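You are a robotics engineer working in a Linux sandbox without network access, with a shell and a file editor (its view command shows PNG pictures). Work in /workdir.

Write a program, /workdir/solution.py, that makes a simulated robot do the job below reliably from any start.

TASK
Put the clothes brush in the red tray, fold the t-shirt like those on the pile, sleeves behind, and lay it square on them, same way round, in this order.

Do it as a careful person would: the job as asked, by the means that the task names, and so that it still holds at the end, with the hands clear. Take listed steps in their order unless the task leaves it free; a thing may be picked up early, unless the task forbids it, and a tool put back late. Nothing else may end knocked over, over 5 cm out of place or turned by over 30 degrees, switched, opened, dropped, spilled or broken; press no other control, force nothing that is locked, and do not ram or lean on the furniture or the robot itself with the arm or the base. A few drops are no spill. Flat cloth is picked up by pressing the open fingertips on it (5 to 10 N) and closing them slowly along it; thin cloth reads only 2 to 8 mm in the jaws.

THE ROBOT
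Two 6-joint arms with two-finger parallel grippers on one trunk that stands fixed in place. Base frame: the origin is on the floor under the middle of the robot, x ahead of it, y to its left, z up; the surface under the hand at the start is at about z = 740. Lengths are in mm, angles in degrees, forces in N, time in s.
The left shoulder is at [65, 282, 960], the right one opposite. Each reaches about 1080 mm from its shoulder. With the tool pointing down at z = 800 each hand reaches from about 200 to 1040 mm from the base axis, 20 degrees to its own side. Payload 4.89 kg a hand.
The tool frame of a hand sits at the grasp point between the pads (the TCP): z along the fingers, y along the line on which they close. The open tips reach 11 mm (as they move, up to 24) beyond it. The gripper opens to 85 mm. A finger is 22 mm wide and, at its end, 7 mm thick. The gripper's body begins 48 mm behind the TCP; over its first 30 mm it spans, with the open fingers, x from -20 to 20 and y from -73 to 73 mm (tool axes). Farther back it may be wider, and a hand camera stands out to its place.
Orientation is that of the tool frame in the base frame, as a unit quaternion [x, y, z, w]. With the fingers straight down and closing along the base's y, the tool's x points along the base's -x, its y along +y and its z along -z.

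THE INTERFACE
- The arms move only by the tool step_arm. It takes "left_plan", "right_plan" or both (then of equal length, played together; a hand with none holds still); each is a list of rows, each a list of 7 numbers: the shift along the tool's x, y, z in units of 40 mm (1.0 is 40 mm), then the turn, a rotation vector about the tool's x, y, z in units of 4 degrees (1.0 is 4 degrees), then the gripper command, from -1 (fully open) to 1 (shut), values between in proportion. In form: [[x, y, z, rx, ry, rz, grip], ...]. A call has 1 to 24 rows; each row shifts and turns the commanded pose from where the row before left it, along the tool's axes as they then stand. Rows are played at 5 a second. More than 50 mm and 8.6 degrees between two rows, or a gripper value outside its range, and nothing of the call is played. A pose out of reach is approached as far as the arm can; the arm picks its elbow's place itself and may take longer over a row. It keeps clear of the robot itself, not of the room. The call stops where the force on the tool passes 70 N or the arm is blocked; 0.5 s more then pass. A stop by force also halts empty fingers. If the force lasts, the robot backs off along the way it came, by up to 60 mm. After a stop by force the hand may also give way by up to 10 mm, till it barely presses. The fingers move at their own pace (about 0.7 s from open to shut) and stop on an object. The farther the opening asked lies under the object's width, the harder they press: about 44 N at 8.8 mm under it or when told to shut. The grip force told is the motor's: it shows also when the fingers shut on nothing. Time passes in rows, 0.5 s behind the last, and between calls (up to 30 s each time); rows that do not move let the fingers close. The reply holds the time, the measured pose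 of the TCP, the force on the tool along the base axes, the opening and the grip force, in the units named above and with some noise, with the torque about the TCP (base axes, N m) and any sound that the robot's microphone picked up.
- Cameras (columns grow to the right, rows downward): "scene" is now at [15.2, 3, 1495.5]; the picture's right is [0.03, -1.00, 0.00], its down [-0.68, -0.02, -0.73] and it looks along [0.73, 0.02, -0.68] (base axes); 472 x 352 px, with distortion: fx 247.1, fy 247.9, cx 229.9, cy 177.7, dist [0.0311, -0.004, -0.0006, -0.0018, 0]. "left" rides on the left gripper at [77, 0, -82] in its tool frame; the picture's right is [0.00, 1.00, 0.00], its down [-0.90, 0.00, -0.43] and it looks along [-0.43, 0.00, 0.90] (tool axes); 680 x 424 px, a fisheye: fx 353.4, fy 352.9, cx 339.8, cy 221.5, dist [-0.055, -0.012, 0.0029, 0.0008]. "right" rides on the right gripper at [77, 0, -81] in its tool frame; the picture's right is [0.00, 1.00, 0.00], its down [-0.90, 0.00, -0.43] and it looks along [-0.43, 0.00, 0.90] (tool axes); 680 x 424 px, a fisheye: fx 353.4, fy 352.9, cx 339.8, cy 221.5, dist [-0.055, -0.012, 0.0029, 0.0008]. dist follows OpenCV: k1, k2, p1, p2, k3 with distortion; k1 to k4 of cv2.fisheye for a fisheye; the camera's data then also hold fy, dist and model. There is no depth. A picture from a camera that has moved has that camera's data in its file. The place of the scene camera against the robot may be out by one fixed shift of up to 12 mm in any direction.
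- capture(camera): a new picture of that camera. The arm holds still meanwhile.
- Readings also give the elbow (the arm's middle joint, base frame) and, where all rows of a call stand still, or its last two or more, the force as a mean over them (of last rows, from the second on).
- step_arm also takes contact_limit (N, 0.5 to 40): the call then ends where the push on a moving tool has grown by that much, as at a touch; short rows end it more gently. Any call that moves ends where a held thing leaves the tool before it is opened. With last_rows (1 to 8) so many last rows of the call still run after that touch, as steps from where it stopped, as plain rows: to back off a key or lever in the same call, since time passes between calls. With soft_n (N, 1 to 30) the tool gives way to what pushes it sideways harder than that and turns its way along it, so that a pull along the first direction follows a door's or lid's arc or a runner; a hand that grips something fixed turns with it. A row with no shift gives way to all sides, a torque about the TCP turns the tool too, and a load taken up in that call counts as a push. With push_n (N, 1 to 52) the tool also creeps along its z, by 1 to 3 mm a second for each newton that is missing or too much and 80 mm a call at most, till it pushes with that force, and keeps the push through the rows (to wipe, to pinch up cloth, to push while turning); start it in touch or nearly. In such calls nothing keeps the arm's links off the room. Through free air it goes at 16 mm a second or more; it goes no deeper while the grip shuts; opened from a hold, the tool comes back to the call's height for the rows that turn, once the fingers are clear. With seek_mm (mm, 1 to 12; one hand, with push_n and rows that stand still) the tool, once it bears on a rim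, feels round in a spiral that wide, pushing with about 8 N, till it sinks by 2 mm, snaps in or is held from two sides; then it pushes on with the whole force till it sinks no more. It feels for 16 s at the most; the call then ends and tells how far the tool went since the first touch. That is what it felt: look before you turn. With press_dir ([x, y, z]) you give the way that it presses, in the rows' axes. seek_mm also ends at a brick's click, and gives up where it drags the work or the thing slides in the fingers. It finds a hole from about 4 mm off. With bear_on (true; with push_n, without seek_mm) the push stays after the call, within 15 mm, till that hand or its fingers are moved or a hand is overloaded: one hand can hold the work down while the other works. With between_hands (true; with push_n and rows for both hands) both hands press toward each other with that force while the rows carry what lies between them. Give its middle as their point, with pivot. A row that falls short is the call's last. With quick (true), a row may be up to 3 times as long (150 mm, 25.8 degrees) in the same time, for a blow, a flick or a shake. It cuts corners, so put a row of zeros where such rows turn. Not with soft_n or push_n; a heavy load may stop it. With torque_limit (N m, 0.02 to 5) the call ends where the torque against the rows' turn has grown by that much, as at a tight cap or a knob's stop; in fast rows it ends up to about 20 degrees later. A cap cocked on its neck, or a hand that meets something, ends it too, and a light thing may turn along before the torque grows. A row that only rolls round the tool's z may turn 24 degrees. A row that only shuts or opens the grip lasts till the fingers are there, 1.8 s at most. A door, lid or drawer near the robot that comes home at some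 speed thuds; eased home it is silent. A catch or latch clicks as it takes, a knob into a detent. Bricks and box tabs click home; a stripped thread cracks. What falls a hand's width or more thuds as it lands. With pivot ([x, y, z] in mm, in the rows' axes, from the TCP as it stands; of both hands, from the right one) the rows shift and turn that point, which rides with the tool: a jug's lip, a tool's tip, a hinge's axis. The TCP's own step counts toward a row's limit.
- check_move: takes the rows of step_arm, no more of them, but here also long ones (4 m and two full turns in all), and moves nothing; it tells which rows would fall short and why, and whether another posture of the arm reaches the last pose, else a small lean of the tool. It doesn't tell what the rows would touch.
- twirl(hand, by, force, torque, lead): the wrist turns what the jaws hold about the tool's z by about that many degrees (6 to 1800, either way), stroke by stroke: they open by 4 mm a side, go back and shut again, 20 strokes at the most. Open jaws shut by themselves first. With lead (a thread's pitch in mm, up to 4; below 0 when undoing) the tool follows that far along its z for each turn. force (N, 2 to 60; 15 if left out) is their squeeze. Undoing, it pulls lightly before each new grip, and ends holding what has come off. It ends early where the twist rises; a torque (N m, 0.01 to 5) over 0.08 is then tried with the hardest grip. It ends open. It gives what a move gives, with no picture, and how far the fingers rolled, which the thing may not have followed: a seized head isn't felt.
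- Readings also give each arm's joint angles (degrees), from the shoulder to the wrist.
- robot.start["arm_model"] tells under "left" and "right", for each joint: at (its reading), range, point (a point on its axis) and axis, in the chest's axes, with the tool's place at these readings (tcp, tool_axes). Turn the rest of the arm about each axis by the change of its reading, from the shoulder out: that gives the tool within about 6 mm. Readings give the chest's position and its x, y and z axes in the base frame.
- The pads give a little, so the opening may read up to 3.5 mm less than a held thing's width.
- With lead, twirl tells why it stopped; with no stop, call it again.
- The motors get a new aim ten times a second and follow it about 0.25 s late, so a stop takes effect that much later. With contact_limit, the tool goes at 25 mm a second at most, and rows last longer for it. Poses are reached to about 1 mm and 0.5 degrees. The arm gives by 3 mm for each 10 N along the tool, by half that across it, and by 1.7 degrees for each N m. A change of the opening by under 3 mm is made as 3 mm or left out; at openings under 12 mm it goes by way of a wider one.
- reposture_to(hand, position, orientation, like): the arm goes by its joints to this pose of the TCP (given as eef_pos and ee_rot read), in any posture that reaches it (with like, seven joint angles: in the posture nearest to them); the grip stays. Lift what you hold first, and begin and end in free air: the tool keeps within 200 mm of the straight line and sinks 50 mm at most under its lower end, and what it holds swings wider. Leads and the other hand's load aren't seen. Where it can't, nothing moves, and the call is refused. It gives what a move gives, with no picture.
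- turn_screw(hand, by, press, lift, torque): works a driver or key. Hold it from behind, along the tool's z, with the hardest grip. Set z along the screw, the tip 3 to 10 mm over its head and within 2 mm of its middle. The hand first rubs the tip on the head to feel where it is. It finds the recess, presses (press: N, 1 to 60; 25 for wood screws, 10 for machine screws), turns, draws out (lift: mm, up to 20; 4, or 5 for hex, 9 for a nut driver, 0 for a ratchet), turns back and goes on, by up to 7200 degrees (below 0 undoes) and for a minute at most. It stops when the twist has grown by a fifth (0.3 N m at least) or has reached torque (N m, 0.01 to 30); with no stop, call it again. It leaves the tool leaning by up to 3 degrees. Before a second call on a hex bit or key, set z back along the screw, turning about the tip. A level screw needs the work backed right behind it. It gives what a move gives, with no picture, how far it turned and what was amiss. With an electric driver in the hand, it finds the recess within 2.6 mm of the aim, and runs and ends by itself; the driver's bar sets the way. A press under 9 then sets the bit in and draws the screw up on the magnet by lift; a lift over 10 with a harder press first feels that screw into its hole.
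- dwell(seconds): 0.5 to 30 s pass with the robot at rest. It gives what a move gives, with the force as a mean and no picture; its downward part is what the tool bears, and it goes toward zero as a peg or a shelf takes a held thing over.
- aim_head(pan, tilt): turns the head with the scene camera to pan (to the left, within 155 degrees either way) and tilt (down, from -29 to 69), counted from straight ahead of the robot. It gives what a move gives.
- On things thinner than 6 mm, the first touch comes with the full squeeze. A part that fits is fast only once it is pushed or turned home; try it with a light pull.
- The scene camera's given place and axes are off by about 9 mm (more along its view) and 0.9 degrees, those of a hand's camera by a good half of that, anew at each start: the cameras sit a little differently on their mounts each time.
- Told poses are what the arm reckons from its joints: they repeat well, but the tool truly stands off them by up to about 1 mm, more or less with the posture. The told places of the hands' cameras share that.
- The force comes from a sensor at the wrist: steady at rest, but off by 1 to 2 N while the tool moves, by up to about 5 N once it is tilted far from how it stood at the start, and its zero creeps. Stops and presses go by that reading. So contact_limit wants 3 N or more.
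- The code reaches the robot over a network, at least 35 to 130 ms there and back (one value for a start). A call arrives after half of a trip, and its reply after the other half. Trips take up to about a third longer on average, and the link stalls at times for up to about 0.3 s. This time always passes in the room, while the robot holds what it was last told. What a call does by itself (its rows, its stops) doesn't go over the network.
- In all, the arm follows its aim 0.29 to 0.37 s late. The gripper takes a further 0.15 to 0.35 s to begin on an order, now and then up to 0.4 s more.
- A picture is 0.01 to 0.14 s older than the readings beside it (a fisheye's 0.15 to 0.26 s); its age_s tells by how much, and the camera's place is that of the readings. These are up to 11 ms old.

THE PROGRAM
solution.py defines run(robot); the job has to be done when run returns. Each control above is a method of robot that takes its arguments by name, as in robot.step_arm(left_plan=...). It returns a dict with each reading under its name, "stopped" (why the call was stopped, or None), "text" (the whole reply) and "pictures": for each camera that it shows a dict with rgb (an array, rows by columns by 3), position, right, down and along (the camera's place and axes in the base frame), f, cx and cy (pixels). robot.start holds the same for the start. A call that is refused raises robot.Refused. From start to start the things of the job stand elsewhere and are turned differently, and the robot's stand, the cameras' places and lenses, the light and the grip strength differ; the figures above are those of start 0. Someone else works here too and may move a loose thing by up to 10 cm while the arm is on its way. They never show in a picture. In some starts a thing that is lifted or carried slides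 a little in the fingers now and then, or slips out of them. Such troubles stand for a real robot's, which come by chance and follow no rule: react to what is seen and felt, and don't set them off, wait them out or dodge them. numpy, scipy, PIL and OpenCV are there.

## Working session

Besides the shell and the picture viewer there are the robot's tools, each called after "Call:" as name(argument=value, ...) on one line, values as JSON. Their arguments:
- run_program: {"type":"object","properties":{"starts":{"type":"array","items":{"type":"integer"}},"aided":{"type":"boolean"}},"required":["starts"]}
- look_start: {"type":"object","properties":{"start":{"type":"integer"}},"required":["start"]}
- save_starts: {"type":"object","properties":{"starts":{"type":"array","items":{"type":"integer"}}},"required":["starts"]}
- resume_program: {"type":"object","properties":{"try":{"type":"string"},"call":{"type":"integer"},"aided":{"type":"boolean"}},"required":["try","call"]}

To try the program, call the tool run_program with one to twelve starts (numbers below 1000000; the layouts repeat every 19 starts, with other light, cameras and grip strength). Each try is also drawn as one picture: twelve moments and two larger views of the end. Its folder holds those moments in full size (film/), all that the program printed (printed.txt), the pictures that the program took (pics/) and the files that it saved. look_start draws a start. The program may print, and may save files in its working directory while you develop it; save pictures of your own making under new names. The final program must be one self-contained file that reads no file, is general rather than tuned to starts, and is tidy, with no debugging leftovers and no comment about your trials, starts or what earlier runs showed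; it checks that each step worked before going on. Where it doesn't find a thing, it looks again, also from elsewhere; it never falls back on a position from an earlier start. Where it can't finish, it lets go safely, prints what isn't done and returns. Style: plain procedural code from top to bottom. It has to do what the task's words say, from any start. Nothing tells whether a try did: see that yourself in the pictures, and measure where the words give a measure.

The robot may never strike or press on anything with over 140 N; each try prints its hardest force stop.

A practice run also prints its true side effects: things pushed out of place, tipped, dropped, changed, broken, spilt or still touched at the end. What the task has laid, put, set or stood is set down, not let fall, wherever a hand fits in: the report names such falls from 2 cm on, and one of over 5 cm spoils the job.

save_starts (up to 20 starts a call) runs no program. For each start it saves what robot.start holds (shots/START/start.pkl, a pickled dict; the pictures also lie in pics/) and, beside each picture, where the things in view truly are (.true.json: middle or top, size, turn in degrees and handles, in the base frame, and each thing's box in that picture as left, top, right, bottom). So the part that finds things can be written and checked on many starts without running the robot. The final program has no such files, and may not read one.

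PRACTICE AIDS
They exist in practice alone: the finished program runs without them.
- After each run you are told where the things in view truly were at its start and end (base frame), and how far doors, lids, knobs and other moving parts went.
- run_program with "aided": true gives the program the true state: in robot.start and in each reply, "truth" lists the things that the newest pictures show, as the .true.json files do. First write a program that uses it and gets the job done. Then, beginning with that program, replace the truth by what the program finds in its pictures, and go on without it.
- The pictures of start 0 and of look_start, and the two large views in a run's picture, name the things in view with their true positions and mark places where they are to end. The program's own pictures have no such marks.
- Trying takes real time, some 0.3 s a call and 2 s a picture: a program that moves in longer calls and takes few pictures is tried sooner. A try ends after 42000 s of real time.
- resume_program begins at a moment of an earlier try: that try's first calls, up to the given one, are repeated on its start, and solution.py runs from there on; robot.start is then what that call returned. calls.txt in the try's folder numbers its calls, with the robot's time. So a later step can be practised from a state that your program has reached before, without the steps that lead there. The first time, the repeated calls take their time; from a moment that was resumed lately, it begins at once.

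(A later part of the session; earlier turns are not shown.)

```bash
cd /workdir/dev; cat src/b_vision.py
```

```text
# ---------------------------------------------------------------- the cameras

def project(pic, P, widest=1.15):
    """Pixels of points; those out of sight get pixels far outside the picture."""
    d = P - pic["position"]
    x, y, z = d @ pic["right"], d @ pic["down"], d @ pic["along"]
    k = pic["dist"]
    if pic["model"] == "fisheye":
        r = np.hypot(x, y) + 1e-9
        t = np.arctan2(r, z)
        s = t * (1 + k[0] * t**2 + k[1] * t**4 + k[2] * t**6 + k[3] * t**8) / r
        u, v = x * s, y * s
        seen = t < widest
    else:
        seen = (z > 1) & (np.hypot(x, y) < 1.9 * z)
        x, y = x / np.maximum(z, 1), y / np.maximum(z, 1)
        r2 = x * x + y * y
        s = 1 + k[0] * r2 + k[1] * r2**2 + k[4] * r2**3
        u = x * s + 2 * k[2] * x * y + k[3] * (r2 + 2 * x * x)
        v = y * s + k[2] * (r2 + 2 * y * y) + 2 * k[3] * x * y
    uv = np.stack([u * pic["f"] + pic["cx"], v * pic["fy"] + pic["cy"]], -1)
    return np.where(seen[..., None], uv, -1000.0)


def rays(pic, uv):
    """Sight lines through a list of pixels."""
    K = np.array([[pic["f"], 0, pic["cx"]], [0, pic["fy"], pic["cy"]], [0, 0, 1]])
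    undistort = cv2.fisheye.undistortPoints if pic["model"] == "fisheye" else cv2.undistortPoints
    n = undistort(np.array(uv, float).reshape(-1, 1, 2), K, np.array(pic["dist"], float))[:, 0]
    return n[:, :1] * pic["right"] + n[:, 1:] * pic["down"] + pic["along"]


def remount(pic, error):
    """A camera's place, and the turn of its axes, when it sits off its mount by this shift and turn (its own axes)."""
    axes = np.column_stack([pic["right"], pic["down"], pic["along"]])
    return pic["position"] + axes @ error[:3], Rot.from_rotvec(axes @ np.radians(error[3:])).as_matrix()


def hidden_by(h, pic):
    """Pixels of a hand's camera that show its own fingers or lie at the rim of the lens."""
    v, u = np.indices(pic["rgb"].shape[:2])
    hidden = (np.hypot(u - pic["cx"], v - pic["cy"]) > 0.95 * pic["f"]).astype(np.uint8)
    half = opening(h) / 2
    tip = 27 - 0.3 * half
    boxes = ((14, (half - 2, half + 13), (-25, tip)), (17, (half - 2, half + 32), (-50, tip - 44)), (20, (-2, 75), (-60, -46)))
    for x, ys, zs in boxes:
        for side in (-1, 1):
            box = np.array([(a, side * b, c) for a in (-x, x) for b in ys for c in zs]) @ ori(h).T + pos(h)
            cv2.fillConvexPoly(hidden, cv2.convexHull(project(pic, box, 1.5).astype(np.int32)), 1)
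    hidden[:2] = hidden[-2:] = hidden[:, :2] = hidden[:, -2:] = 1
    return hidden > 0


def look(camera):
    """A new picture, with the camera's place corrected, its colours, and for a hand what it can't see."""
    shot = S["robot"].capture(camera=camera)  # DEV
    S["truth"] = shot.get("truth")  # DEV
    pic = shot["pictures"][camera]  # DEV
    pic = S["robot"].capture(camera=camera)["pictures"][camera]  # FINAL
    if camera in S["mount"]:
        pic["position"], turn = remount(pic, S["mount"][camera])
        pic.update({axis: turn @ pic[axis] for axis in ("right", "down", "along")})
    pic["smooth"] = cv2.GaussianBlur(pic["rgb"].astype(np.float32) / 255, (0, 0), 0.8)
    pic["hsv"] = cv2.split(cv2.cvtColor(pic["smooth"], cv2.COLOR_RGB2HSV))
    pic["hidden"] = hidden_by(camera, pic) if camera in HANDS else np.zeros(pic["rgb"].shape[:2], bool)
    if camera in HANDS: open("tools.txt", "a").write(f"{camera} {opening(camera)}\n")  # DEV
    return pic


def view(h, spot, height=430.0):
    go({h: hover(h, spot, 0, height), "mm": 130}, {h: (), "rows": 1})
    return look(h)


def sample(image, uv, outside=False):
    u, v = np.rint(uv[..., 0]).astype(int), np.rint(uv[..., 1]).astype(int)
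    inside = (u >= 0) & (v >= 0) & (u < image.shape[1]) & (v < image.shape[0])
    return np.where(inside, image[np.clip(v, 0, image.shape[0] - 1), np.clip(u, 0, image.shape[1] - 1)], outside)


def ground(z, mm, front=440.0):
    """Points of a level grid over the table."""
    x, y = np.meshgrid(np.arange(front, 1300, mm), np.arange(-700, 1000, mm), indexing="ij")
    return np.stack([x, y, np.full_like(x, z)], -1)


def patch(pose, a, b, z):
    """Points of a level grid in the axes of a flat pose."""
    return world(pose, a[:, None, None], b[None, :, None], z)


def largest(mask):
    labels = ndimage.label(mask)[0]
    return labels == np.bincount(labels.ravel(), minlength=2)[1:].argmax() + 1


# ---------------------------------------------------------------- colours

def teal(pic):
    hue, sat, val = pic["hsv"]
    return ndimage.binary_opening((hue > 150) & (hue < 199) & (sat > 0.25) & (sat * val > 0.025), np.ones((2, 2)))


def cloth(pic):
    """Teal fabric with its print."""
    return ndimage.binary_fill_holes(ndimage.binary_closing(np.pad(teal(pic), 3, "edge"), iterations=2))[3:-3, 3:-3]


def red(pic):
    hue, sat, val = pic["hsv"]
    return ndimage.binary_fill_holes(((hue < 18) | (hue > 345)) & (sat > 0.55) & (val > 0.12))


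def brown(pic):
    """The brush's wood, which is redder than the table's and less red than the tray."""
    hue, sat, val = pic["hsv"]
    fabric = cloth(pic)
    redness = np.log((pic["smooth"][..., 0] + 0.01) / (pic["smooth"][..., 1] + 0.01))
    uv = project(pic, ground(TABLE, 15, EDGE + 20)[:35, 15:])
    bare = sample(~fabric & ~pic["hidden"] & (hue > 20) & (hue < 110), uv)
    table = np.median(sample(redness, uv)[bare]) if bare.any() else 0.1
    wood = (hue > 3) & (hue < 36) & (val > 0.08) & np.where(fabric, sat > 0.3, redness > table + 0.16)
    tray = ndimage.binary_dilation(ndimage.binary_opening(red(pic), iterations=12), np.ones((3, 3)), iterations=6)
    return ndimage.binary_fill_holes(ndimage.binary_opening(wood & ~tray, iterations=2))


# ---------------------------------------------------------------- finding the rigid things

def rim_rays(pic, mask, shape, pose):
    """Sight lines to the part of the mask's rim that belongs to a thing at about this pose."""
    fine = cv2.resize(mask.astype(np.uint8), None, fx=3, fy=3, interpolation=cv2.INTER_NEAREST)
    rims = cv2.findContours(fine, cv2.RETR_EXTERNAL, cv2.CHAIN_APPROX_NONE)[0]
    uv = (np.vstack([rim[::3, 0] for rim in rims if len(rim) > 60] + [np.zeros((1, 2))]) - 1) / 3
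    d = rays(pic, uv)[~sample(ndimage.binary_dilation(pic["hidden"], iterations=3), uv, True)]
    d = d[d[:, 2] < -0.05]
    d = d * (shape["top"] - pic["position"][2]) / d[:, 2:]
    close = np.abs(outside_of(pic["position"] + d, pose, shape["half"], shape["round"])) < 12 + 0.2 * shape["half"][1]
    if shape is PILE:
        close &= local(pic["position"] + d, pose)[:, 0] < 135
    return d[close]


def misfit(eye, rim, shape, pose):
    """How far sight lines pass outside a thing."""
    top, foot = (eye + rim * (shape[level] - eye[2]) / rim[:, 2:] for level in ("top", "foot"))
    half = np.array(shape["half"])
    return np.minimum(outside_of(top, pose, half, shape["round"]), outside_of(foot, pose, half - shape["taper"], shape["round"]))


def collar_way(pic, pose):
    """Azimuth of a folded shirt's collar end: the white lettering lies in the other half."""
    hue, sat, val = pic["hsv"]
    a = np.arange(-130, 131, 3.0)
    uv = project(pic, patch(pose, a, np.arange(-90, 91, 3.0), PILE["top"]))
    white = sample((sat < 0.25) & (val > np.median(sample(val, uv))) & ~pic["hidden"], uv).sum(1)
    return wrap(pose[2] + (180 if white.sum() > 60 and white @ a > 0 else 0))


def find(pic, mask, shape, near=None):
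    """The flat pose of a thing of known shape that shows as the mask, or None."""
    half, mm = np.array(shape["half"]), 4.0 if shape["half"][0] > 80 else 2.0
    G = ground(shape["top"], mm)
    if near is not None:
        i, j = np.nonzero(np.abs(G[..., :2] - near[:2]).max(-1) < half[0] + 190)
        G = G[i.min():i.max(), j.min():j.max()]
    uv = project(pic, G)
    votes = np.where(sample(pic["hidden"], uv, True), 0, 2.0 * sample(mask, uv) - 1).astype(np.float32)
    n = int(np.hypot(*half) * 1.25 / mm)
    window = np.stack(np.meshgrid(*[np.arange(-n, n + 1) * mm] * 2, indexing="ij"), -1)
    guesses = []
    for az in np.arange(-90, 90, 7.5):
        d = outside_of(window, vec(0, 0, az), half, shape["round"])
        inner, band = d < 0, (d > 0.08 * half[1]) & (d < 0.35 * half[1])
        kernel = (inner / inner.sum() - 0.6 * band / band.sum()).astype(np.float32)
        score = cv2.filter2D(votes, -1, kernel, borderType=cv2.BORDER_CONSTANT)
        guesses.append((score.max(), *G.reshape(-1, 3)[score.argmax(), :2], az))
    if max(guesses)[0] < 0.8:
        return None
    pose = vec(*max(guesses)[1:])
    if shape is PILE:
        pose[2] = collar_way(pic, pose)
    rim = rim_rays(pic, mask, shape, pose)
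    if len(rim) < 30:
        return None

    def errors(q):
        return np.append(misfit(pic["position"], rim, shape, q) - q[3], 0.1 * np.sqrt(len(rim)) * q[3])

    return optimize.least_squares(errors, np.append(pose, 0), loss="soft_l1", f_scale=1.5).x[:3]


def pile_in(pic):
    return find(pic, cloth(pic), PILE, S.get("pile"))


def tray_in(pic):
    """The tray's pose and whether the brush lies in it, or None."""
    pose = find(pic, red(pic), TRAY)
    if pose is None:
        return None
    hue, sat, val = pic["hsv"]
    wood = (hue > 11) & (hue < 36) & (sat > 0.35) & ~pic["hidden"]
    inside = patch(pose, np.arange(-72, 73, 3.0), np.arange(-40, 41, 3.0), 770)
    return pose, sample(wood, project(pic, inside)).mean() > 0.07


def brush_in(pic):
    """The brush's pose, upright or on its side, and the level that it lies on; or None."""
    wood = brown(pic)
    for shape in (BRUSH, TIPPED_BRUSH):
        for level in (PILE_TOP, TABLE):
            pose = find(pic, wood, {**shape, **{k: shape[k] + level - PILE_TOP for k in ("top", "foot")}})
            if pose is not None and pose[0] > EDGE and (off_pile(pose) < 0) == (level == PILE_TOP):
                return pose, level
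    return None


def search(name, finder, hand, spot, height=430.0):
    """Look for a thing at a spot, then all over the table."""
    for h, where in [(hand, spot)] + [(h, (850, y * SIDE[h])) for y in (400, 50, 700) for h in HANDS]:
        found = finder(view(h, where, height))
        if found is not None:
            return found
        log("  not seen:", name, h, where)  # DEV
        go(rest(*HANDS))
        height = 430.0
    raise Trouble(f"the {name} isn't found")


def see_pile():
    S["pile"] = search("pile", pile_in, "right", S["pile"][:2] - (70, 0))
    log("  pile", S["pile"].round(1), truths("folded teal t-shirt"))  # DEV
    return S["pile"]


def see_tray():
    """Find the tray anew; returns whether the brush lies in it."""
    S["tray"], filled = search("tray", tray_in, "left", S["tray"], 300)
    log("  tray", S["tray"].round(1), filled, truths("red tray"))  # DEV
    return filled


def calibrate(h, colour, shape, pose):
    """Find how a hand's camera really sits on its mount, from several views of one rigid thing."""
    views = []
    for back, side, rise, spin in ((70, 0, 110, 0), (30, 60, 300, 85), (0, -50, 130, -70), (30, -60, 300, -85), (150, 0, 350, 0)):
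        p = vec(pose[0] - back, pose[1] + side, shape["top"] + rise)
        go({h: within(h, p, tool(0, 10, spin)), "mm": 130}, {h: (), "rows": 2})
        pic = look(h)
        pose = pose if views else find(pic, colour(pic), shape, pose)
        if pose is None:
            return False
        views.append((pic, rim_rays(pic, colour(pic), shape, pose)[::2]))

    def errors(q):
        parts = [q[:3] / 3.0, q[3:6] / 0.3, q[9:] / 3.0]
        for pic, rim in views:
            eye, turn = remount(pic, q[:6])
            e = misfit(eye, rim @ turn.T, shape, q[6:9]) - q[9] - q[10] * np.linalg.norm(rim, axis=1) / pic["f"]
            parts.append(np.sign(e) * np.sqrt(np.log1p(e * e)) * 8 / np.sqrt(len(rim) + 16))
        return np.concatenate(parts)

    fit = optimize.least_squares(errors, np.concatenate([np.zeros(6), pose, np.zeros(2)]))
    log("calibrated", h, fit.x.round(1), "cost", round(fit.cost, 1), [len(rim) for _, rim in views])  # DEV
    if min(len(rim) for _, rim in views) > 15 and np.abs(fit.x[:3]).max() < 20 and np.abs(fit.x[3:6]).max() < 1.6:
        S["mount"][h] = fit.x[:6]
    return h in S["mount"]


def calibrate_scene():
    """Turn the scene camera's axes so that it sees the tray where the left hand's camera does."""
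    for attempt in range(3):
        before = S["tray"]
        go(rest(*HANDS))
        pic = look("scene")
        pose = find(pic, red(pic), TRAY, before)
        see_tray()
        if pose is not None and np.linalg.norm((S["tray"] - before)[:2]) < 8:
            seen, true = (unit(vec(*p[:2], TRAY["top"]) - pic["position"]) for p in (pose, before))
            turn = np.array([pic["right"], pic["down"], pic["along"]]) @ np.cross(seen, true)
            S["mount"]["scene"] = vec(0, 0, 0, *np.degrees(turn))
            log("calibrated scene", S["mount"]["scene"].round(2))  # DEV
            return


# ---------------------------------------------------------------- seeing the shirt

def pile_cover(pic):
    """Where the pile shows in a picture."""
    box = [patch(S["pile"], np.linspace(-200, 200, 9), np.linspace(-155, 155, 9), z) for z in (TABLE - 2, PILE_TOP + 6)]
    uv = project(pic, np.reshape(box, (-1, 3)), 1.5)
    uv = uv[uv[:, 0] > -900]
    cover = np.zeros(pic["rgb"].shape[:2], np.uint8)
    if len(uv) > 2:
        cv2.fillConvexPoly(cover, cv2.convexHull(uv.astype(np.int32)), 1)
    return ndimage.binary_dilation(cover, iterations=2 if pic["model"] == "fisheye" else 6)


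def shirt_map(pic, z=TABLE + 4):
    """A grid over the table, the part of it that the shirt covers, and the part that can't be seen."""
    G = ground(z, GRID, EDGE - 24)
    uv = project(pic, G)
    unseen = sample(pic["hidden"] | pile_cover(pic), uv, True)
    return G, largest(ndimage.binary_opening(sample(cloth(pic), uv) & ~unseen)), unseen


def can_pinch(h, P):
    """Which points of the table a hand reaches with little lean, clear of the pile and the table's edge."""
    return (np.linalg.norm((P - arm_base(h))[..., :2], axis=-1) < 995) & (off_pile(P) > 35) & (P[..., 0] > EDGE + 10)


def shirt_in(pic):
    """A point well inside the shirt and the hand that reaches it, or None."""
    G, shirt, _ = shirt_map(pic)
    inner = ndimage.binary_erosion(shirt, iterations=7)
    for h in ("right", "left"):
        P = G[inner & can_pinch(h, G)]
        if len(P) > 30:
            return nearest(P, P.mean(0)), h
    return None


def silhouette(G):
    """The points of a grid at which the scene camera sees the shirt. Bright teal is a cap on one of the robot's joints."""
    pic = look("scene")
    fabric = cloth(pic) & (pic["hsv"][2] < 0.92) & ~pile_cover(pic)
    shirt = largest(ndimage.binary_opening(sample(fabric, project(pic, G)), iterations=2))
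    if shirt.sum() < 200:
        raise Trouble("the shirt isn't seen from the head")
    return G[shirt]


def lowest_tip(x, y):
    """The lowest tip of the shirt, which hangs over about this spot."""
    ys, zs = np.meshgrid(y + np.arange(-420, 421, GRID), np.arange(TABLE - 100, 1500, GRID))
    P = silhouette(np.stack([np.full_like(ys, x), ys, zs], -1))
    return vec(*P[P[:, 2] < P[:, 2].min() + 15, :2].mean(0), P[:, 2].min())


def edge_along(P, origin, way):
    """Where a line from the origin along a way leaves the points."""
    on_line = P[np.linalg.norm(np.cross(P - origin, way), axis=1) < 2 * GRID]
    if not len(on_line):
        raise Trouble("the shirt's edge isn't seen")
    return origin + way * np.max((on_line - origin) @ way)


def on_cloth(pose, a, b):
    """Like world, for a pose whose fourth number is the shear of the fabric."""
    return world(pose, a, b + pose[3] * a)


def match(pic, line, az, spread, tolerance):
    """The pose of a piece of the shirt's outline, which has the cloth on its left and is turned to about az; or None."""
    G, shirt, unseen = shirt_map(pic)
    rim = shirt & ndimage.binary_dilation(~shirt & ~unseen)
    if not rim.any():
        return None
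    distance = ndimage.distance_transform_edt(~rim)
    depth = GRID * ndimage.gaussian_filter(np.where(shirt, 0.5 + distance, 0.5 - distance), 0.6)
    P = np.vstack([np.linspace(a, b, max(5, int(np.linalg.norm(b - a) / 14)), endpoint=False) for a, b in zip(line, line[1:])])
    along = np.gradient(P, axis=0)
    inward = along[:, ::-1] * (-1, 1) / np.linalg.norm(along, axis=1, keepdims=True)

    def at(grid, Q):
        return ndimage.map_coordinates(grid, np.moveaxis((Q[..., :2] - G[0, 0, :2]) / GRID, -1, 0), order=1, mode="nearest")

    def errors(q):
        Q = on_cloth(q, P[:, :1], P[:, 1:])
        e = np.where(at(1.0 * unseen, Q) > 0.5, 4.0, at(depth, Q))
        return np.append(5 * np.sign(e) * np.sqrt(np.log1p(e * e / 25)), 60 * q[3])

    spots, guesses = G[distance < 3][::3, :2], []
    for turn in np.arange(az - spread, az + spread + 1, 3.0):
        cost = 0
        for inset in (-6, 6):
            Q = spots[:, None] + (P + inset * inward) @ rot(Z, turn)[:2, :2].T
            cost += np.minimum(np.abs(at(depth, Q) - inset), 9).mean(1)
        guesses.append((cost.min(), (*spots[cost.argmin()], turn, 0.0)))
    fits = [optimize.least_squares(errors, guess, x_scale=(1, 1, 0.5, 0.01)) for _, guess in sorted(guesses)[:10]]
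    fit = min(fits, key=lambda f: f.cost)
    log("  match", fit.x.round(2), "rms", np.sqrt(np.mean(fit.fun**2)).round(1))  # DEV
    return fit.x if np.sqrt(np.mean(fit.fun**2)) < tolerance else None


def shows_print(pic, sleeve, h):
    """Whether any of the print shows beyond the sleeve that lies on this hand's side."""
    val = pic["hsv"][2]
    uv = project(pic, patch(sleeve, np.arange(190, 340, 2.0), -SIDE[h] * np.arange(150, 350, 2.0), TABLE + 4))
    return sample(cloth(pic) & ~teal(pic) & ~pic["hidden"] & (val > np.median(sample(val, uv))), uv).sum() > 12


def print_pose(pic, z, on_pile):
    """The pose of the arc of five dots on the chest, turned toward the collar, on or off the pile; or None."""
    hue, sat, val = pic["hsv"]
    G = ground(z, 2.0)
    uv = project(pic, G)
    chest = sample(cloth(pic) & ~pic["hidden"] & (sat > 0.3), uv) & ((off_pile(G) < 18) == on_pile)
    hues = sample(hue, uv, 0.0)
    places, dots = [], []
    for place, (low, high) in zip((2, 1, 0, -1, -2), DOT_HUES):
        dot = largest(ndimage.binary_opening(chest & ((hues - low) % 360 < (high - low) % 360), iterations=2))
        if 250 < 4 * dot.sum() < 1400:
            places.append(complex(6.7 - 5.6 * abs(place), 27 * place))
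            dots.append(complex(*G[dot].mean(0)[:2]))
    if len(dots) < 3:
        return None
    turn, middle = np.polyfit(places, dots, 1)
    error = np.abs(turn * np.array(places) + middle - dots).max()
    log("  dots", len(dots), np.round(middle), "scale", abs(turn).round(2), "error", error.round(1))  # DEV
    if not 0.85 < abs(turn) < 1.15 or error > 6:
        return None
    return vec(middle.real, middle.imag, np.angle(turn, deg=True))


def creases(pic, chest):
    """The area of the deep shadows round the collar and the shoulders of the shirt on the pile, which show tucks."""
    uv = project(pic, patch(chest, np.arange(35, 225, 1.5), np.arange(-165, 165, 1.5), STACK_TOP - 5))
    inner = 1.0 * ndimage.binary_erosion(sample(cloth(pic), uv), iterations=4, border_value=1)
    light = inner * np.log(sample(pic["hsv"][2], uv, 0.0) + 0.02)
    fine, coarse = (ndimage.gaussian_filter(light, s) / (ndimage.gaussian_filter(inner, s) + 1e-6) for s in (1.7, 8))
    return 1.5**2 * np.sum(inner * (fine < coarse - 0.22))
```

```bash
cd /workdir/dev; cat links.py l1.py x7.py x6.py kin.py; ls /workdir /workdir/runs* | head -80
```

```text
import pickle
exec(open('/workdir/dev/nt.py').read())
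M=pickle.load(open(sorted(glob.glob('/workdir/shots/*/start.pkl'))[0],'rb'))['arm_model']
if __name__=='__main__':
    for h in HANDS: builtins.print(h,M[h])
def capsules0(h):
    m=M[h]; P=np.array(m['point'])+vec(0,0,960); inward=unit(P[1]-P[0]); T=np.array(m['tcp'])+vec(0,0,960); R=np.array(m['tool_axes']).T
    w3=P[6]-100*R[:,2]; f=unit(w3-P[5]); up=P[3]+131*inward
    return [(1,'upper',P[1],P[1]+(up-P[1])*400/425,50),(3,'elbow',P[3]+20*inward,P[3]+140*inward,55),(3,'fore',P[3],P[3]+(P[4]-P[3])*380/392,38),
            (4,'w1',P[4]-20*inward,P[4]+120*inward,40),(5,'w2',P[5]-10*f,P[5]+110*f,40),(5,'w3',w3-20*R[:,2],w3+60*R[:,2],40),
            (6,'grip',P[6],T-70*R[:,2],42),(6,'cam',T+R@vec(40,0,-110),T+R@vec(80,0,-90),26)],T,R
C0={h:capsules0(h) for h in HANDS}
def fk(h,q):
    m=M[h]; P=np.array(m['point'])+vec(0,0,960); A=np.array(m['axis']); R=np.eye(3); t=np.zeros(3); fr=[]
    for i in range(7):
        if i!=2:
            Q=rot(A[i],q[i]-m['at'][i]); t=t+R@(P[i]-Q@P[i]); R=R@Q
        fr.append((R,t))
    caps,T,R0=C0[h]
    return R@T+t,R@R0,[(n,fr[i][0]@a+fr[i][1],fr[i][0]@b+fr[i][1],r) for i,n,a,b,r in caps]
last={h:np.array(M[h]['at']) for h in HANDS}
def ik(h,p,R):
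    def e(q):
        a,B,_=fk(h,q); return np.append(a-p,300*Rot.from_matrix(B.T@R).as_rotvec())
    lo=np.array([-170,-95,-1,2,-66,-170,-175.]); hi=np.array([170,112,1,164,273,170,175.])
    q=optimize.least_squares(e,np.clip(last[h],lo+1e-3,hi-1e-3),bounds=(lo,hi),xtol=1e-5,ftol=1e-5).x; last[h]=q; return q
def clear_q(ql,qr):
    t=np.linspace(0,1,25)[:,None]; best=[]
    for n,a,b,r in fk('left',ql)[2]:
        for k,c,d,s in fk('right',qr)[2]:
            best.append((round(float(np.linalg.norm((a+(b-a)*t)[:,None]-(c+(d-c)*t)[None],axis=-1).min()-r-s)),n,k))
    return min(best)
def clear(f): return clear_q(ik('left',*f['left'][:2]),ik('right',*f['right'][:2]))
__name__='x'; exec(open('links.py').read()); P=builtins.print
P('end of lay',clear_q([51.3,76.1,0,30.4,141.9,96.4,68.7],[-9.4,58.7,0,48.9,101,76.6,-26.7]),fk('left',[51.3,76.1,0,30.4,141.9,96.4,68.7])[0])
P('blocked',clear_q([51.8,78.9,0,17.3,131.4,96.7,69],[-10.7,56.8,0,42.2,92.1,76.8,-27.9]))
def keys(pile,tl,tr_,lean,length,middle):
    def at(pose,b,z):
        axes={"left":tool(pose[2],tl),"right":rot(heading(pose[2]),lean)@tool(pose[2],tr_)}
        return {h:reachable(h,*holding(h,world(pose,middle-SIDE[h]*length/2,b-3*SIDE[h],z),axes[h])) for h in HANDS}
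    return [at(vec(790,65,-4),10,TABLE+150),at(vec(750,-50,-10),0,PILE_TOP+550)]+[at(pile,b,PILE_TOP+z) for b,z in ((-76,545),(0,435),(78,372),(194,253),(130,205),(80,168),(30,130),(-10,100),(-50,70),(-90,41),(-129,12),(-143,12))]
for name,args in (('old',(10,0,15,244,-27)),('now',(10,0,15,272,-13)),('t10',(10,10,15,272,-13)),('t18',(10,18,15,272,-13)),('t18 short',(10,18,15,256,-13)),('t18 l8',(10,18,8,272,-13)),('t18 L18',(18,18,15,256,-13)),('t24 L18',(18,24,15,256,-13))):
    for pile in ((733,-271,16.5),(740,-295,19),(735,-310,5),(730,-220,-18)):
        c=[clear(f) for f in keys(vec(*pile),*args)]
        P(name,pile,[x[0] for x in c],min(c))


def margin(pile, lean_right, length=272, middle=-13):
    def at(pose, b, z):
        axes = {"left": tool(pose[2], 10), "right": rot(heading(pose[2]), lean_right) @ tool(pose[2])}
        return {h: reachable(h, *holding(h, world(pose, middle - SIDE[h] * length / 2, b - 3 * SIDE[h], z), axes[h])) for h in HANDS}
    keys = [at(vec(750, -50, -10), 0, PILE_TOP + 550)] + [at(pile, b, PILE_TOP + z) for b, z in ((-76, 545), (-72, 499), (78, 372), (194, 253), (30, 130), (-50, 70), (-129, 12), (-143, 12))]
    last = keys[-1]
    keys += [{"left": reachable("left", last["left"][0] + 15 * k * Z, last["left"][1]), "right": last["right"]} for k in range(1, 11)]
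    try:
        text = S["robot"].check_move(**{h + "_plan": rows_for(h, [(*k[h], OPEN) for k in keys]) for h in HANDS})["text"]
    except S["robot"].Refused as e:
        text = f"refused {e}"
    log("MARGIN", pile, lean_right, text.replace("\n", " | ")[:420])


def run(robot):
    S.update(robot=robot, reply=robot.start, grip={h: SHUT for h in HANDS}, mount={}, pile=vec(733, -271, 16.5))
    out = heading(S["pile"][2] - 90)
    try:
        go({**{h: (pos(h) + 14 * out, None, gap(40)) for h in HANDS}, "rows": 3},
           {**{h: (pos(h) + 20 * out + 70 * Z,) for h in HANDS}, "mm": 35}, {"right": (pos("right") + 260 * Z,)})
    except Trouble as t:
        print("trouble", t)
    say("blocked")
    try:
        print("holder", free_hands())
    except Trouble as t:
        print("trouble", t)
    say("freed")
    for lean in (15, 24):
        for pile in ((733, -271, 16.5), (732, -284, 16.2), (740, -295, 19), (720, -295, 19), (726, -294, 13), (735, -310, 16), (739, -285, 9), (735, -310, 5), (730, -220, -18), (730, -260, -18)):
            margin(vec(*pile), lean)


STATES = {
 185: {'mount': {'right': [0.404, -1.056, 3.627, 0.344, -0.056, -0.191], 'left': [1.258, -4.281, -2.595, 0.012, 0.307, -0.478]}, 'pile': [731.79, -236.29, -9.38], 'ends': {'left': [640.64, 76.48, 740.0], 'right': [879.86, 62.75, 740.0]}},
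 560: {'mount': {'right': [-3.125, -1.152, 9.058, 0.078, 0.512, 0.234], 'left': [-1.473, -0.793, 16.669, -0.355, 0.38, -0.215]}, 'pile': [731.76, -259.68, 7.09], 'ends': {'left': [640.79, 72.3, 740.0], 'right': [882.14, 58.53, 740.0]}},
}
FURTHER = 28


def peek(tag):
    look("scene"); look("right"); tr(tag); say(tag)


def fold_sides():
    def at(pose, b, z, mm):
        axes = {"left": tool(pose[2], 10), "right": rot(heading(pose[2]), 15) @ tool(pose[2])}
        return {**{h: holding(h, world(pose, middle - SIDE[h] * length / 2, b - 3 * SIDE[h], z), axes[h]) for h in HANDS}, "mm": mm}

    pile, middle = S["pile"], -27 + FURTHER / 2
    line = fingertips("right") - fingertips("left")
    length = np.linalg.norm(line) - 5
    lying = vec(*(fingertips("left") + line / 2 - middle * unit(line))[:2], azimuth(line))
    go(at(lying, 10, TABLE + 150, 50), at(lying, -40, TABLE + 420, 70), at(vec(750, -50, -10), 0, PILE_TOP + 550, 70))
    tighten(50)
    length = np.linalg.norm(fingertips("left") - fingertips("right")) - 11
    peek("line")
    go(at(pile, -76, PILE_TOP + 545, 40), wait(4))
    peek("over")
    for path in (((-72, 499, 20), (78, 372, 40)), ((194, 253, 30),), ((80, 168, 35),), ((-25, 90, 35),), ((13 - WIDTH / 2, 12, 35),)):
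        go(*[at(pile, b, PILE_TOP + height, mm) for b, height, mm in path])
        peek("zig")
    out = heading(pile[2] - 90)
    go({**{h: (pos(h) + 14 * out, None, gap(40)) for h in HANDS}, "rows": 3},
       {**{h: (pos(h) + 20 * out + 70 * Z,) for h in HANDS}, "mm": 35}, {"right": (pos("right") + 260 * Z,)})
    go(*withdraw("left"), rest("left"))


def run(robot):
    st = STATES[min(STATES, key=lambda t: abs(t - robot.start["clock"]))]
    S.update(robot=robot, reply=robot.start, grip={h: OPEN for h in HANDS}, mount={k: vec(*v) for k, v in st["mount"].items()}, pile=vec(*st["pile"]))
    ends = {k: vec(*v) for k, v in st["ends"].items()}
    ends["right"] = ends["right"] + FURTHER * unit(ends["right"] - ends["left"])
    try:
        take_fold_line(ends)
        fold_sides()
        view("right", S["pile"][:2] - (70, 0)); tr("unpressed")
        press_flat()
        check_stack()
    except Trouble as t:
        print("trouble", t)
exec(open('/workdir/solution.py').read())
import builtins; print=builtins.print
np.set_printoptions(suppress=True, linewidth=200)
def show(h,q,R,*_):
    j,m=arm_joints(h,q,R); print(h,np.round(q),'tilt',round(np.degrees(np.arccos(np.clip(-R[2,2],-1,1)))),j.round(),round(m),'cam',R[:,0].round(1))
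def chk(h,*p): show(h,*carry(h,*p))
/workdir:
__pycache__
dev
pics
runs
shots
solution.py
start0
v

/workdir/runs:
003_start0
004_start1
004_start12
004_start13
004_start16
004_start18
004_start2
004_start3
004_start4
004_start5
004_start6
004_start8
004_start9
005_start1
006_start0
006_start2
006_start3
006_start5
006_start7
006_start9
007_start0
007_start2
007_start3
007_start5
007_start7
007_start9
008_start0
008_start2
008_start3
008_start5
008_start7
008_start9
009_start0
009_start2
009_start3
009_start5
009_start7
009_start9
010_start0
010_start2
010_start3
010_start5
010_start7
010_start9
011_start0
011_start2
011_start3
011_start5
011_start7
011_start9
012_start0
012_start16
012_start3
012_start5
012_start7
012_start9
013_start0
013_start16
013_start3
013_start5
013_start7
013_start9
014_start0
014_start16
014_start3
014_start5
014_start7
014_start9
015_start0
```

```bash
cd /workdir/runs; ls | tail -30; cat 047*/log.txt | cut -c1-520; cat 045_start214/printed.txt; sed -n 115,150p 045_start214/calls.txt | cut -c1-260
```

```text
038_start50
039_start101
039_start57
039_start59
039_start60
039_start64
039_start68
040_start200
040_start201
040_start202
040_start203
040_start204
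040_start205
041_start206
041_start207
041_start208
041_start209
041_start210
041_start211
042_start207
043_start207
044_start208
045_start212
045_start213
045_start214
045_start215
045_start216
045_start217
046_start214
047_start214
   rows 8 quick True clock 250.7 miss 193 
>> trouble a hand fell short
[blocked] clock 250.7 | l [612.0, -452.8, 861.7] F [-0.3, 0.0, 0.4] o 39.5 | r [894.8, -384.7, 885.0] F [0.2, -0.3, -0.9] o 40.5 
   rows 3 quick False clock 253.6 miss 0 
   rows 7 quick True clock 254.5 miss 554 
   rows 2 quick True clock 255.9 miss 58 
>> trouble a hand fell short
[freed] clock 255.9 | l [611.9, -453.0, 865.1] F [-0.2, -0.5, 0.0] o 49.6 | r [894.9, -425.4, 955.0] F [0.1, -0.4, -0.7] o 40.5 
MARGIN [ 733.  -271.    16.5] 15 left hand would fall short: row 1, 13, 14, 15, 16, 17, 18, 19 (row 1: the arm would meet the other arm; short by 639.0 mm and 37.0 degrees; no clear posture reaches the last pose from here; it does with the tool turned by [-26.0, -13.0, -9.0] degrees about the base axes)
MARGIN [ 732.  -284.    16.2] 15 left hand would fall short: row 1, 14, 15, 16, 17, 18, 19 (row 1: the arm would meet the other arm; short by 639.0 mm and 37.0 degrees; no clear posture reaches the last pose from here)
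MARGIN [ 740. -295.   19.] 15 left hand would fall short: row 1, 6, 16, 17, 18, 19 (row 1: the arm would meet the other arm; short by 639.0 mm and 37.0 degrees; no clear posture reaches the last pose from here) | right hand would fall short: row 6 (row 6: the arm would meet the other arm; short by 78.0 mm and 0.0 degrees; no clear posture reaches the last pose from here; it does with the tool turned by [5.0, -14.0, -4.0] degrees about the base ax
MARGIN [ 720. -295.   19.] 15 left hand would fall short: row 1, 17, 18, 19 (row 1: the arm would meet the other arm; short by 639.0 mm and 37.0 degrees; no clear posture reaches the last pose from here) | right hand would fall short: row 4 (row 4: the arm would meet the other arm; short by 7.0 mm and 1.0 degrees; no clear posture reaches the last pose from here; it does with the tool turned by [-14.0, -5.0, 0.0] degrees about the base axes)
MARGIN [ 726. -294.   13.] 15 left hand would fall short: row 1, 14, 15, 16, 17, 18, 19 (row 1: the arm would meet the other arm; short by 639.0 mm and 37.0 degrees; no clear posture reaches the last pose from here; it does with the tool turned by [-26.0, -11.0, -10.0] degrees about the base axes)
MARGIN [ 735. -310.   16.] 15 left hand would fall short: row 1, 17, 18, 19 (row 1: the arm would meet the other arm; short by 639.0 mm and 37.0 degrees; no clear posture reaches the last pose from here) | right hand would fall short: row 6 (row 6: the arm would meet the other arm; short by 45.0 mm and 0.0 degrees; no clear posture reaches the last pose from here; it does with the tool turned by [-14.0, -4.0, 0.0] degrees about the base axes)
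MARGIN [ 739. -285.    9.] 15 left hand would fall short: row 1, 13, 14, 15, 16, 17, 18, 19 (row 1: the arm would meet the other arm; short by 639.0 mm and 37.0 degrees; no clear posture reaches the last pose from here; it does with the tool turned by [-27.0, -8.0, -11.0] degrees about the base axes)
MARGIN [ 735. -310.    5.] 15 left hand would fall short: row 1, 14, 15, 16, 17, 18, 19 (row 1: the arm would meet the other arm; short by 639.0 mm and 37.0 degrees; no clear posture reaches the last pose from here; it does with the tool turned by [-27.0, -7.0, -12.0] degrees about the base axes)
MARGIN [ 730. -220.  -18.] 15 left hand would fall short: row 1 (row 1: the arm would meet the other arm; short by 639.0 mm and 37.0 degrees; no clear posture reaches the last pose from here; it does with the tool turned by [-14.0, 5.0, -3.0] degrees about the base axes)
MARGIN [ 730. -260.  -18.] 15 left hand would fall short: row 1, 19 (row 1: the arm would meet the other arm; short by 639.0 mm and 37.0 degrees; no clear posture reaches the last pose from here; it does with the tool turned by [-28.0, 9.0, -5.0] degrees about the base axes)
MARGIN [ 733.  -271.    16.5] 24 left hand would fall short: row 1, 11, 12, 13, 14, 15, 16, 17, 18, 19 (row 1: the arm would meet the other arm; short by 639.0 mm and 37.0 degrees; no clear posture reaches the last pose from here; it does with the tool turned by [-26.0, -13.0, -9.0] degrees about the base axes) | right hand would fall short: row 6, 7 (row 6: the arm would meet the other arm; short by 35.0 mm and 0.0 degrees; no clear posture reaches
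MARGIN [ 732.  -284.    16.2] 24 left hand would fall short: row 1, 6, 12, 13, 14, 15, 16, 17, 18, 19 (row 1: the arm would meet the other arm; short by 639.0 mm and 37.0 degrees; no clear posture reaches the last pose from here) | right hand would fall short: row 6, 7 (row 6: the arm would meet the other arm; short by 51.0 mm and 0.0 degrees; no clear posture reaches the last pose from here; it does with the tool turned by [4.0, -13.0, -6.0] degree
MARGIN [ 740. -295.   19.] 24 left hand would fall short: row 1, 6, 15, 16, 17, 18, 19 (row 1: the arm would meet the other arm; short by 639.0 mm and 37.0 degrees; no clear posture reaches the last pose from here) | right hand would fall short: row 6 (row 6: the arm would meet the other arm; short by 94.0 mm and 0.0 degrees; no clear posture reaches the last pose from here; it does with the tool turned by [-7.0, -13.0, -4.0] degrees about the ba
MARGIN [ 720. -295.   19.] 24 left hand would fall short: row 1, 16, 17, 18, 19 (row 1: the arm would meet the other arm; short by 639.0 mm and 37.0 degrees; no clear posture reaches the last pose from here)
MARGIN [ 726. -294.   13.] 24 left hand would fall short: row 1, 13, 14, 15, 16, 17, 18, 19 (row 1: the arm would meet the other arm; short by 639.0 mm and 37.0 degrees; no clear posture reaches the last pose from here; it does with the tool turned by [-26.0, -11.0, -10.0] degrees about the base axes)
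MARGIN [ 735. -310.   16.] 24 left hand would fall short: row 1, 6, 16, 17, 18, 19 (row 1: the arm would meet the other arm; short by 639.0 mm and 37.0 degrees; no clear posture reaches the last pose from here) | right hand would fall short: row 6, 7, 8 (row 6: the arm would meet the other arm; short by 73.0 mm and 0.0 degrees; no clear posture reaches the last pose from here; it does with the tool turned by [4.0, -13.0, -6.0] degrees about the b
MARGIN [ 739. -285.    9.] 24 left hand would fall short: row 1, 12, 13, 14, 15, 16, 17, 18, 19 (row 1: the arm would meet the other arm; short by 639.0 mm and 37.0 degrees; no clear posture reaches the last pose from here; it does with the tool turned by [-27.0, -8.0, -11.0] degrees about the base axes)
MARGIN [ 735. -310.    5.] 24 left hand would fall short: row 1, 13, 14, 15, 16, 17, 18, 19 (row 1: the arm would meet the other arm; short by 639.0 mm and 37.0 degrees; no clear posture reaches the last pose from here; it does with the tool turned by [-27.0, -7.0, -12.0] degrees about the base axes)
MARGIN [ 730. -220.  -18.] 24 left hand would fall short: row 1 (row 1: the arm would meet the other arm; short by 639.0 mm and 37.0 degrees; no clear posture reaches the last pose from here; it does with the tool turned by [-14.0, 5.0, -3.0] degrees about the base axes)
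MARGIN [ 730. -260.  -18.] 24 left hand would fall short: row 1 (row 1: the arm would meet the other arm; short by 639.0 mm and 37.0 degrees; no clear posture reaches the last pose from here; it does with the tool turned by [-28.0, 9.0, -5.0] degrees about the base axes)
The shirt isn't done yet: a hand fell short.
The shirt isn't done yet: a hand fell short.
The shirt isn't done yet: a hand fell short.
The shirt isn't done yet: a hand fell short.
The shirt isn't done yet: a hand fell short.
The shirt isn't done yet: a hand fell short.
The shirt isn't done yet: a hand fell short.
The shirt isn't done yet: a hand fell short.
The shirt isn't done yet: a hand fell short.
The shirt isn't done yet: a hand fell short.
The shirt isn't done yet: a hand fell short.
The shirt isn't done yet: a hand fell short.
Giving up: the shirt doesn't come out neat.
Looking at the pile again: a hand fell short.
Looking at the pile again: a hand fell short.
Looking at the pile again: a hand fell short.
Looking at the pile again: a hand fell short.
Looking at the pile again: a hand fell short.
Looking at the pile again: a hand fell short.
Not done: the shirt isn't neatly folded on the pile; the hands aren't clear (a hand fell short); the pile isn't back in its place (the pile can't be pushed back).
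115 217.1 s step_arm
116 220.8 s step_arm
117 222.4 s step_arm
118 224.1 s step_arm
119 224.2 s capture
120 226.3 s step_arm
121 228.0 s step_arm
122 232.0 s step_arm
123 235.5 s step_arm
124 237.1 s step_arm
125 241.4 s step_arm
126 245.8 s step_arm
127 248.9 s step_arm
128 250.7 s step_arm
129 252.0 s step_arm
130 253.8 s step_arm
131 255.7 s step_arm
132 257.8 s step_arm
133 259.6 s step_arm
134 261.7 s step_arm
135 263.5 s step_arm
136 265.4 s step_arm
137 267.2 s step_arm
138 269.3 s step_arm
139 271.1 s step_arm
140 273.2 s step_arm
141 275.1 s step_arm
142 277.1 s step_arm
143 279.0 s step_arm
144 281.0 s step_arm
145 282.9 s step_arm
146 284.9 s step_arm
147 286.8 s step_arm
148 288.6 s step_arm
149 290.5 s step_arm
150 292.6 s step_arm
```

```bash
cd /workdir/dev; cat nt.py fake.py | head -80; time python3 l1.py; nproc; free -g
```

```text
"""Tools on top of the new source."""
import json, os, glob, builtins
for _f in ('a_head','b_vision','c_job','d_dev'):
    exec(''.join(l for l in open(f'/workdir/dev/src/{_f}.py') if not l.rstrip().endswith('# FINAL')))
print=builtins.print
def log(*a): builtins.print(*a)
S.update(mount={}, grip={h:OPEN for h in HANDS})
def prepare(d,h,o=85,mount=None):
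    for k in ('position','right','down','along','dist'): d[k]=np.array(d[k],float)
    if d['model']=='fisheye':
        y=d['right']; z=unit(0.9026*d['along']-0.4305*d['down']); x=np.cross(y,z)
        R=np.stack([x,y,z],1)
        S['reply']={h+'_eef_pos':d['position']-R@vec(77,0,-82),h+'_ee_rot':Rot.from_matrix(R).as_quat(),h+'_opening':o}
        if mount is not None:
            d['position'],T=remount(d,mount)
            for k in ('right','down','along'): d[k]=T@d[k]
    d["smooth"] = cv2.GaussianBlur(d["rgb"].astype(np.float32) / 255, (0, 0), 0.8)
    d["hsv"] = cv2.split(cv2.cvtColor(d["smooth"], cv2.COLOR_RGB2HSV))
    d["hidden"]=hidden_by(h,d) if d["model"]=="fisheye" else np.zeros(d["rgb"].shape[:2],bool)
    return d
def load(path,cal=True):
    if not os.path.exists(path) and ':' in path:
        r,n=path.split(':'); path=glob.glob(f'/workdir/runs/{r}/pics/{int(n):03d}_*.png')[0]
    path = path.replace('.png','')
    d = json.load(open(path+'.json'))
    d['rgb']=cv2.imread(path+'.png')[...,::-1].copy()
    h='left' if 'left' in os.path.basename(path) else 'right'
    o=85; m=None
    if d['model']=='fisheye':
        run=os.path.dirname(os.path.dirname(path))
        if os.path.exists(run+'/tools.txt') and '000_' not in os.path.basename(path):
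            fs=[f[:-4] for f in sorted(glob.glob(run+'/pics/*.png')) if 'scene' not in f and '/000_' not in f]
            os_=[float(l.split()[1]) for l in open(run+'/tools.txt')]
            fs=fs[len(fs)-len(os_):]
            if path in fs: o=os_[fs.index(path)]
        if cal and os.path.exists(run+'/log.txt'):
            for l in open(run+'/log.txt'):
                if l.startswith('calibrated '+h):
                    m=np.array(l[l.index('[')+1:l.index(']')].split(),float)[:6]
    return prepare(d,h,o,m)
def ortho(pic,z=740,x0=400,x1=1400,y0=-700,y1=700,mm=2.0):
    X,Y=np.meshgrid(np.arange(x1,x0,-mm),np.arange(y1,y0,-mm),indexing='ij')
    uv=project(pic,np.stack([X,Y,np.full_like(X,z)],-1)).astype(np.float32)
    return cv2.remap(pic['rgb'],uv[...,0],uv[...,1],cv2.INTER_CUBIC)
def save(path,im): cv2.imwrite(path,np.ascontiguousarray(im[...,::-1]))
def tile(ims,cols):
    h=max(i.shape[0] for i in ims); w=max(i.shape[1] for i in ims)
    ims=[np.pad(i,((0,h-i.shape[0]),(0,w-i.shape[1]),(0,0))) for i in ims]
    while len(ims)%cols: ims.append(np.zeros_like(ims[0]))
    return np.vstack([np.hstack(ims[r:r+cols]) for r in range(0,len(ims),cols)])
"""Dry run of solution.py's motion code is not possible without pictures; this only checks names."""
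import ast,sys,builtins
src=open('/workdir/solution.py').read(); t=ast.parse(src)
defined=set(dir(builtins))
for n in ast.walk(t):
    if isinstance(n,(ast.FunctionDef,ast.ClassDef)): defined.add(n.name)
    elif isinstance(n,ast.arg): defined.add(n.arg)
    elif isinstance(n,ast.Name) and isinstance(n.ctx,ast.Store): defined.add(n.id)
    elif isinstance(n,ast.alias): defined.add((n.asname or n.name).split('.')[0])
    elif isinstance(n,ast.ExceptHandler) and n.name: defined.add(n.name)
used={n.id for n in ast.walk(t) if isinstance(n,ast.Name) and isinstance(n.ctx,ast.Load)}
print('undefined',used-defined, 'unused',[n.name for n in t.body if isinstance(n,ast.FunctionDef) and n.name not in used and n.name!='run'])
end of lay (68, 'w3', 'elbow') [ 607.49975609 -434.57905793  812.59572879]
blocked (38, 'w3', 'elbow')
old (733, -271, 16.5) [103, 97, 79, 52, 36, 83, 60, 45, 33, 39, 55, 87, 104, 109] (33, 'w2', 'fore')
old (740, -295, 19) [103, 97, 71, 56, 50, 63, 40, 25, 29, 43, 75, 86, 152, 148] (25, 'w2', 'fore')
old (735, -310, 5) [103, 97, 77, 45, 46, 102, 84, 77, 68, 66, 88, 97, 109, 112] (45, 'cam', 'elbow')
old (730, -220, -18) [103, 97, 117, 117, 112, 112, 115, 115, 115, 115, 112, 109, 106, 105] (97, 'grip', 'cam')
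now (733, -271, 16.5) [124, 116, 72, 59, 42, 63, 40, 32, 26, 31, 46, 57, 73, 82] (26, 'w2', 'fore')
now (740, -295, 19) [124, 116, 64, 53, 38, 48, 28, 18, 20, 34, 47, 54, 128, 123] (18, 'w2', 'fore')
now (735, -310, 5) [124, 116, 72, 33, 33, 87, 60, 50, 50, 57, 64, 69, 87, 90] (33, 'cam', 'elbow')
now (730, -220, -18) [124, 116, 115, 133, 134, 134, 142, 142, 142, 141, 138, 134, 132, 131] (115, 'cam', 'elbow')
t10 (733, -271, 16.5) [107, 94, 66, 45, 62, 84, 61, 44, 31, 37, 52, 84, 112, 118] (31, 'w2', 'fore')
t10 (740, -295, 19) [107, 94, 65, 54, 58, 64, 41, 25, 28, 42, 74, 97, 159, 157] (25, 'w2', 'fore')
t10 (735, -310, 5) [107, 94, 61, 37, 69, 91, 87, 80, 65, 62, 84, 105, 114, 117] (37, 'cam', 'elbow')
t10 (730, -220, -18) [107, 94, 110, 118, 113, 123, 119, 114, 108, 104, 100, 96, 93, 92] (92, 'w2', 'w2')
t18 (733, -271, 16.5) [84, 76, 67, 63, 64, 52, 49, 47, 32, 37, 51, 83, 113, 125] (32, 'w2', 'fore')
t18 (740, -295, 19) [84, 76, 57, 56, 75, 49, 44, 28, 30, 43, 75, 107, 150, 150] (28, 'w2', 'fore')
t18 (735, -310, 5) [84, 76, 64, 71, 71, 58, 54, 51, 49, 53, 70, 88, 115, 123] (49, 'w3', 'w2')
t18 (730, -220, -18) [84, 76, 105, 86, 83, 95, 88, 83, 78, 73, 69, 65, 61, 59] (59, 'grip', 'w2')
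t18 short (733, -271, 16.5) [73, 73, 70, 80, 51, 37, 34, 32, 32, 40, 58, 75, 106, 119] (32, 'w3', 'w2')
t18 short (740, -295, 19) [73, 73, 70, 63, 62, 34, 32, 32, 34, 54, 73, 100, 136, 136] (32, 'w2', 'fore')
t18 short (735, -310, 5) [73, 73, 67, 89, 63, 45, 40, 36, 34, 44, 57, 81, 104, 116] (34, 'w3', 'w2')
t18 short (730, -220, -18) [73, 73, 116, 79, 71, 84, 77, 72, 66, 61, 57, 52, 48, 47] (47, 'grip', 'w2')
t18 l8 (733, -271, 16.5) [68, 54, 64, 64, 58, 44, 43, 27, 12, 18, 33, 67, 102, 115] (12, 'w2', 'fore')
t18 l8 (740, -295, 19) [68, 54, 52, 51, 59, 43, 24, 9, 11, 25, 58, 94, 147, 146] (9, 'w2', 'fore')
t18 l8 (735, -310, 5) [68, 54, 63, 73, 63, 49, 46, 44, 43, 41, 63, 80, 106, 114] (41, 'w2', 'fore')
t18 l8 (730, -220, -18) [68, 54, 109, 75, 72, 83, 77, 72, 67, 63, 59, 55, 52, 51] (51, 'w3', 'w2')
t18 L18 (733, -271, 16.5) [91, 68, 36, 51, 68, 60, 58, 44, 30, 21, 51, 85, 121, 134] (21, 'w2', 'fore')
t18 L18 (740, -295, 19) [91, 68, 32, 32, 64, 58, 39, 24, 19, 42, 66, 116, 143, 143] (19, 'w2', 'fore')
t18 L18 (735, -310, 5) [91, 68, 39, 61, 68, 65, 61, 59, 58, 54, 68, 91, 115, 128] (39, 'w2', 'elbow')
t18 L18 (730, -220, -18) [91, 68, 108, 81, 89, 102, 95, 90, 84, 80, 76, 72, 68, 67] (67, 'grip', 'w2')
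t24 L18 (733, -271, 16.5) [69, 54, 37, 66, 40, 33, 30, 29, 29, 18, 46, 65, 91, 105] (18, 'w2', 'fore')
t24 L18 (740, -295, 19) [69, 54, 26, 50, 50, 30, 29, 25, 19, 39, 60, 87, 122, 122] (19, 'w2', 'fore')
t24 L18 (735, -310, 5) [69, 54, 40, 76, 42, 40, 35, 32, 30, 29, 41, 62, 85, 99] (29, 'grip', 'w2')
t24 L18 (730, -220, -18) [69, 54, 99, 58, 67, 80, 73, 68, 62, 57, 53, 48, 44, 42] (42, 'grip', 'w2')
2
               total        used        free      shared  buff/cache   available
Mem:               3           0           3           0           0           3
Swap:              0           0           0
real	1m7.228s
user	1m6.629s
sys	0m0.094s
```

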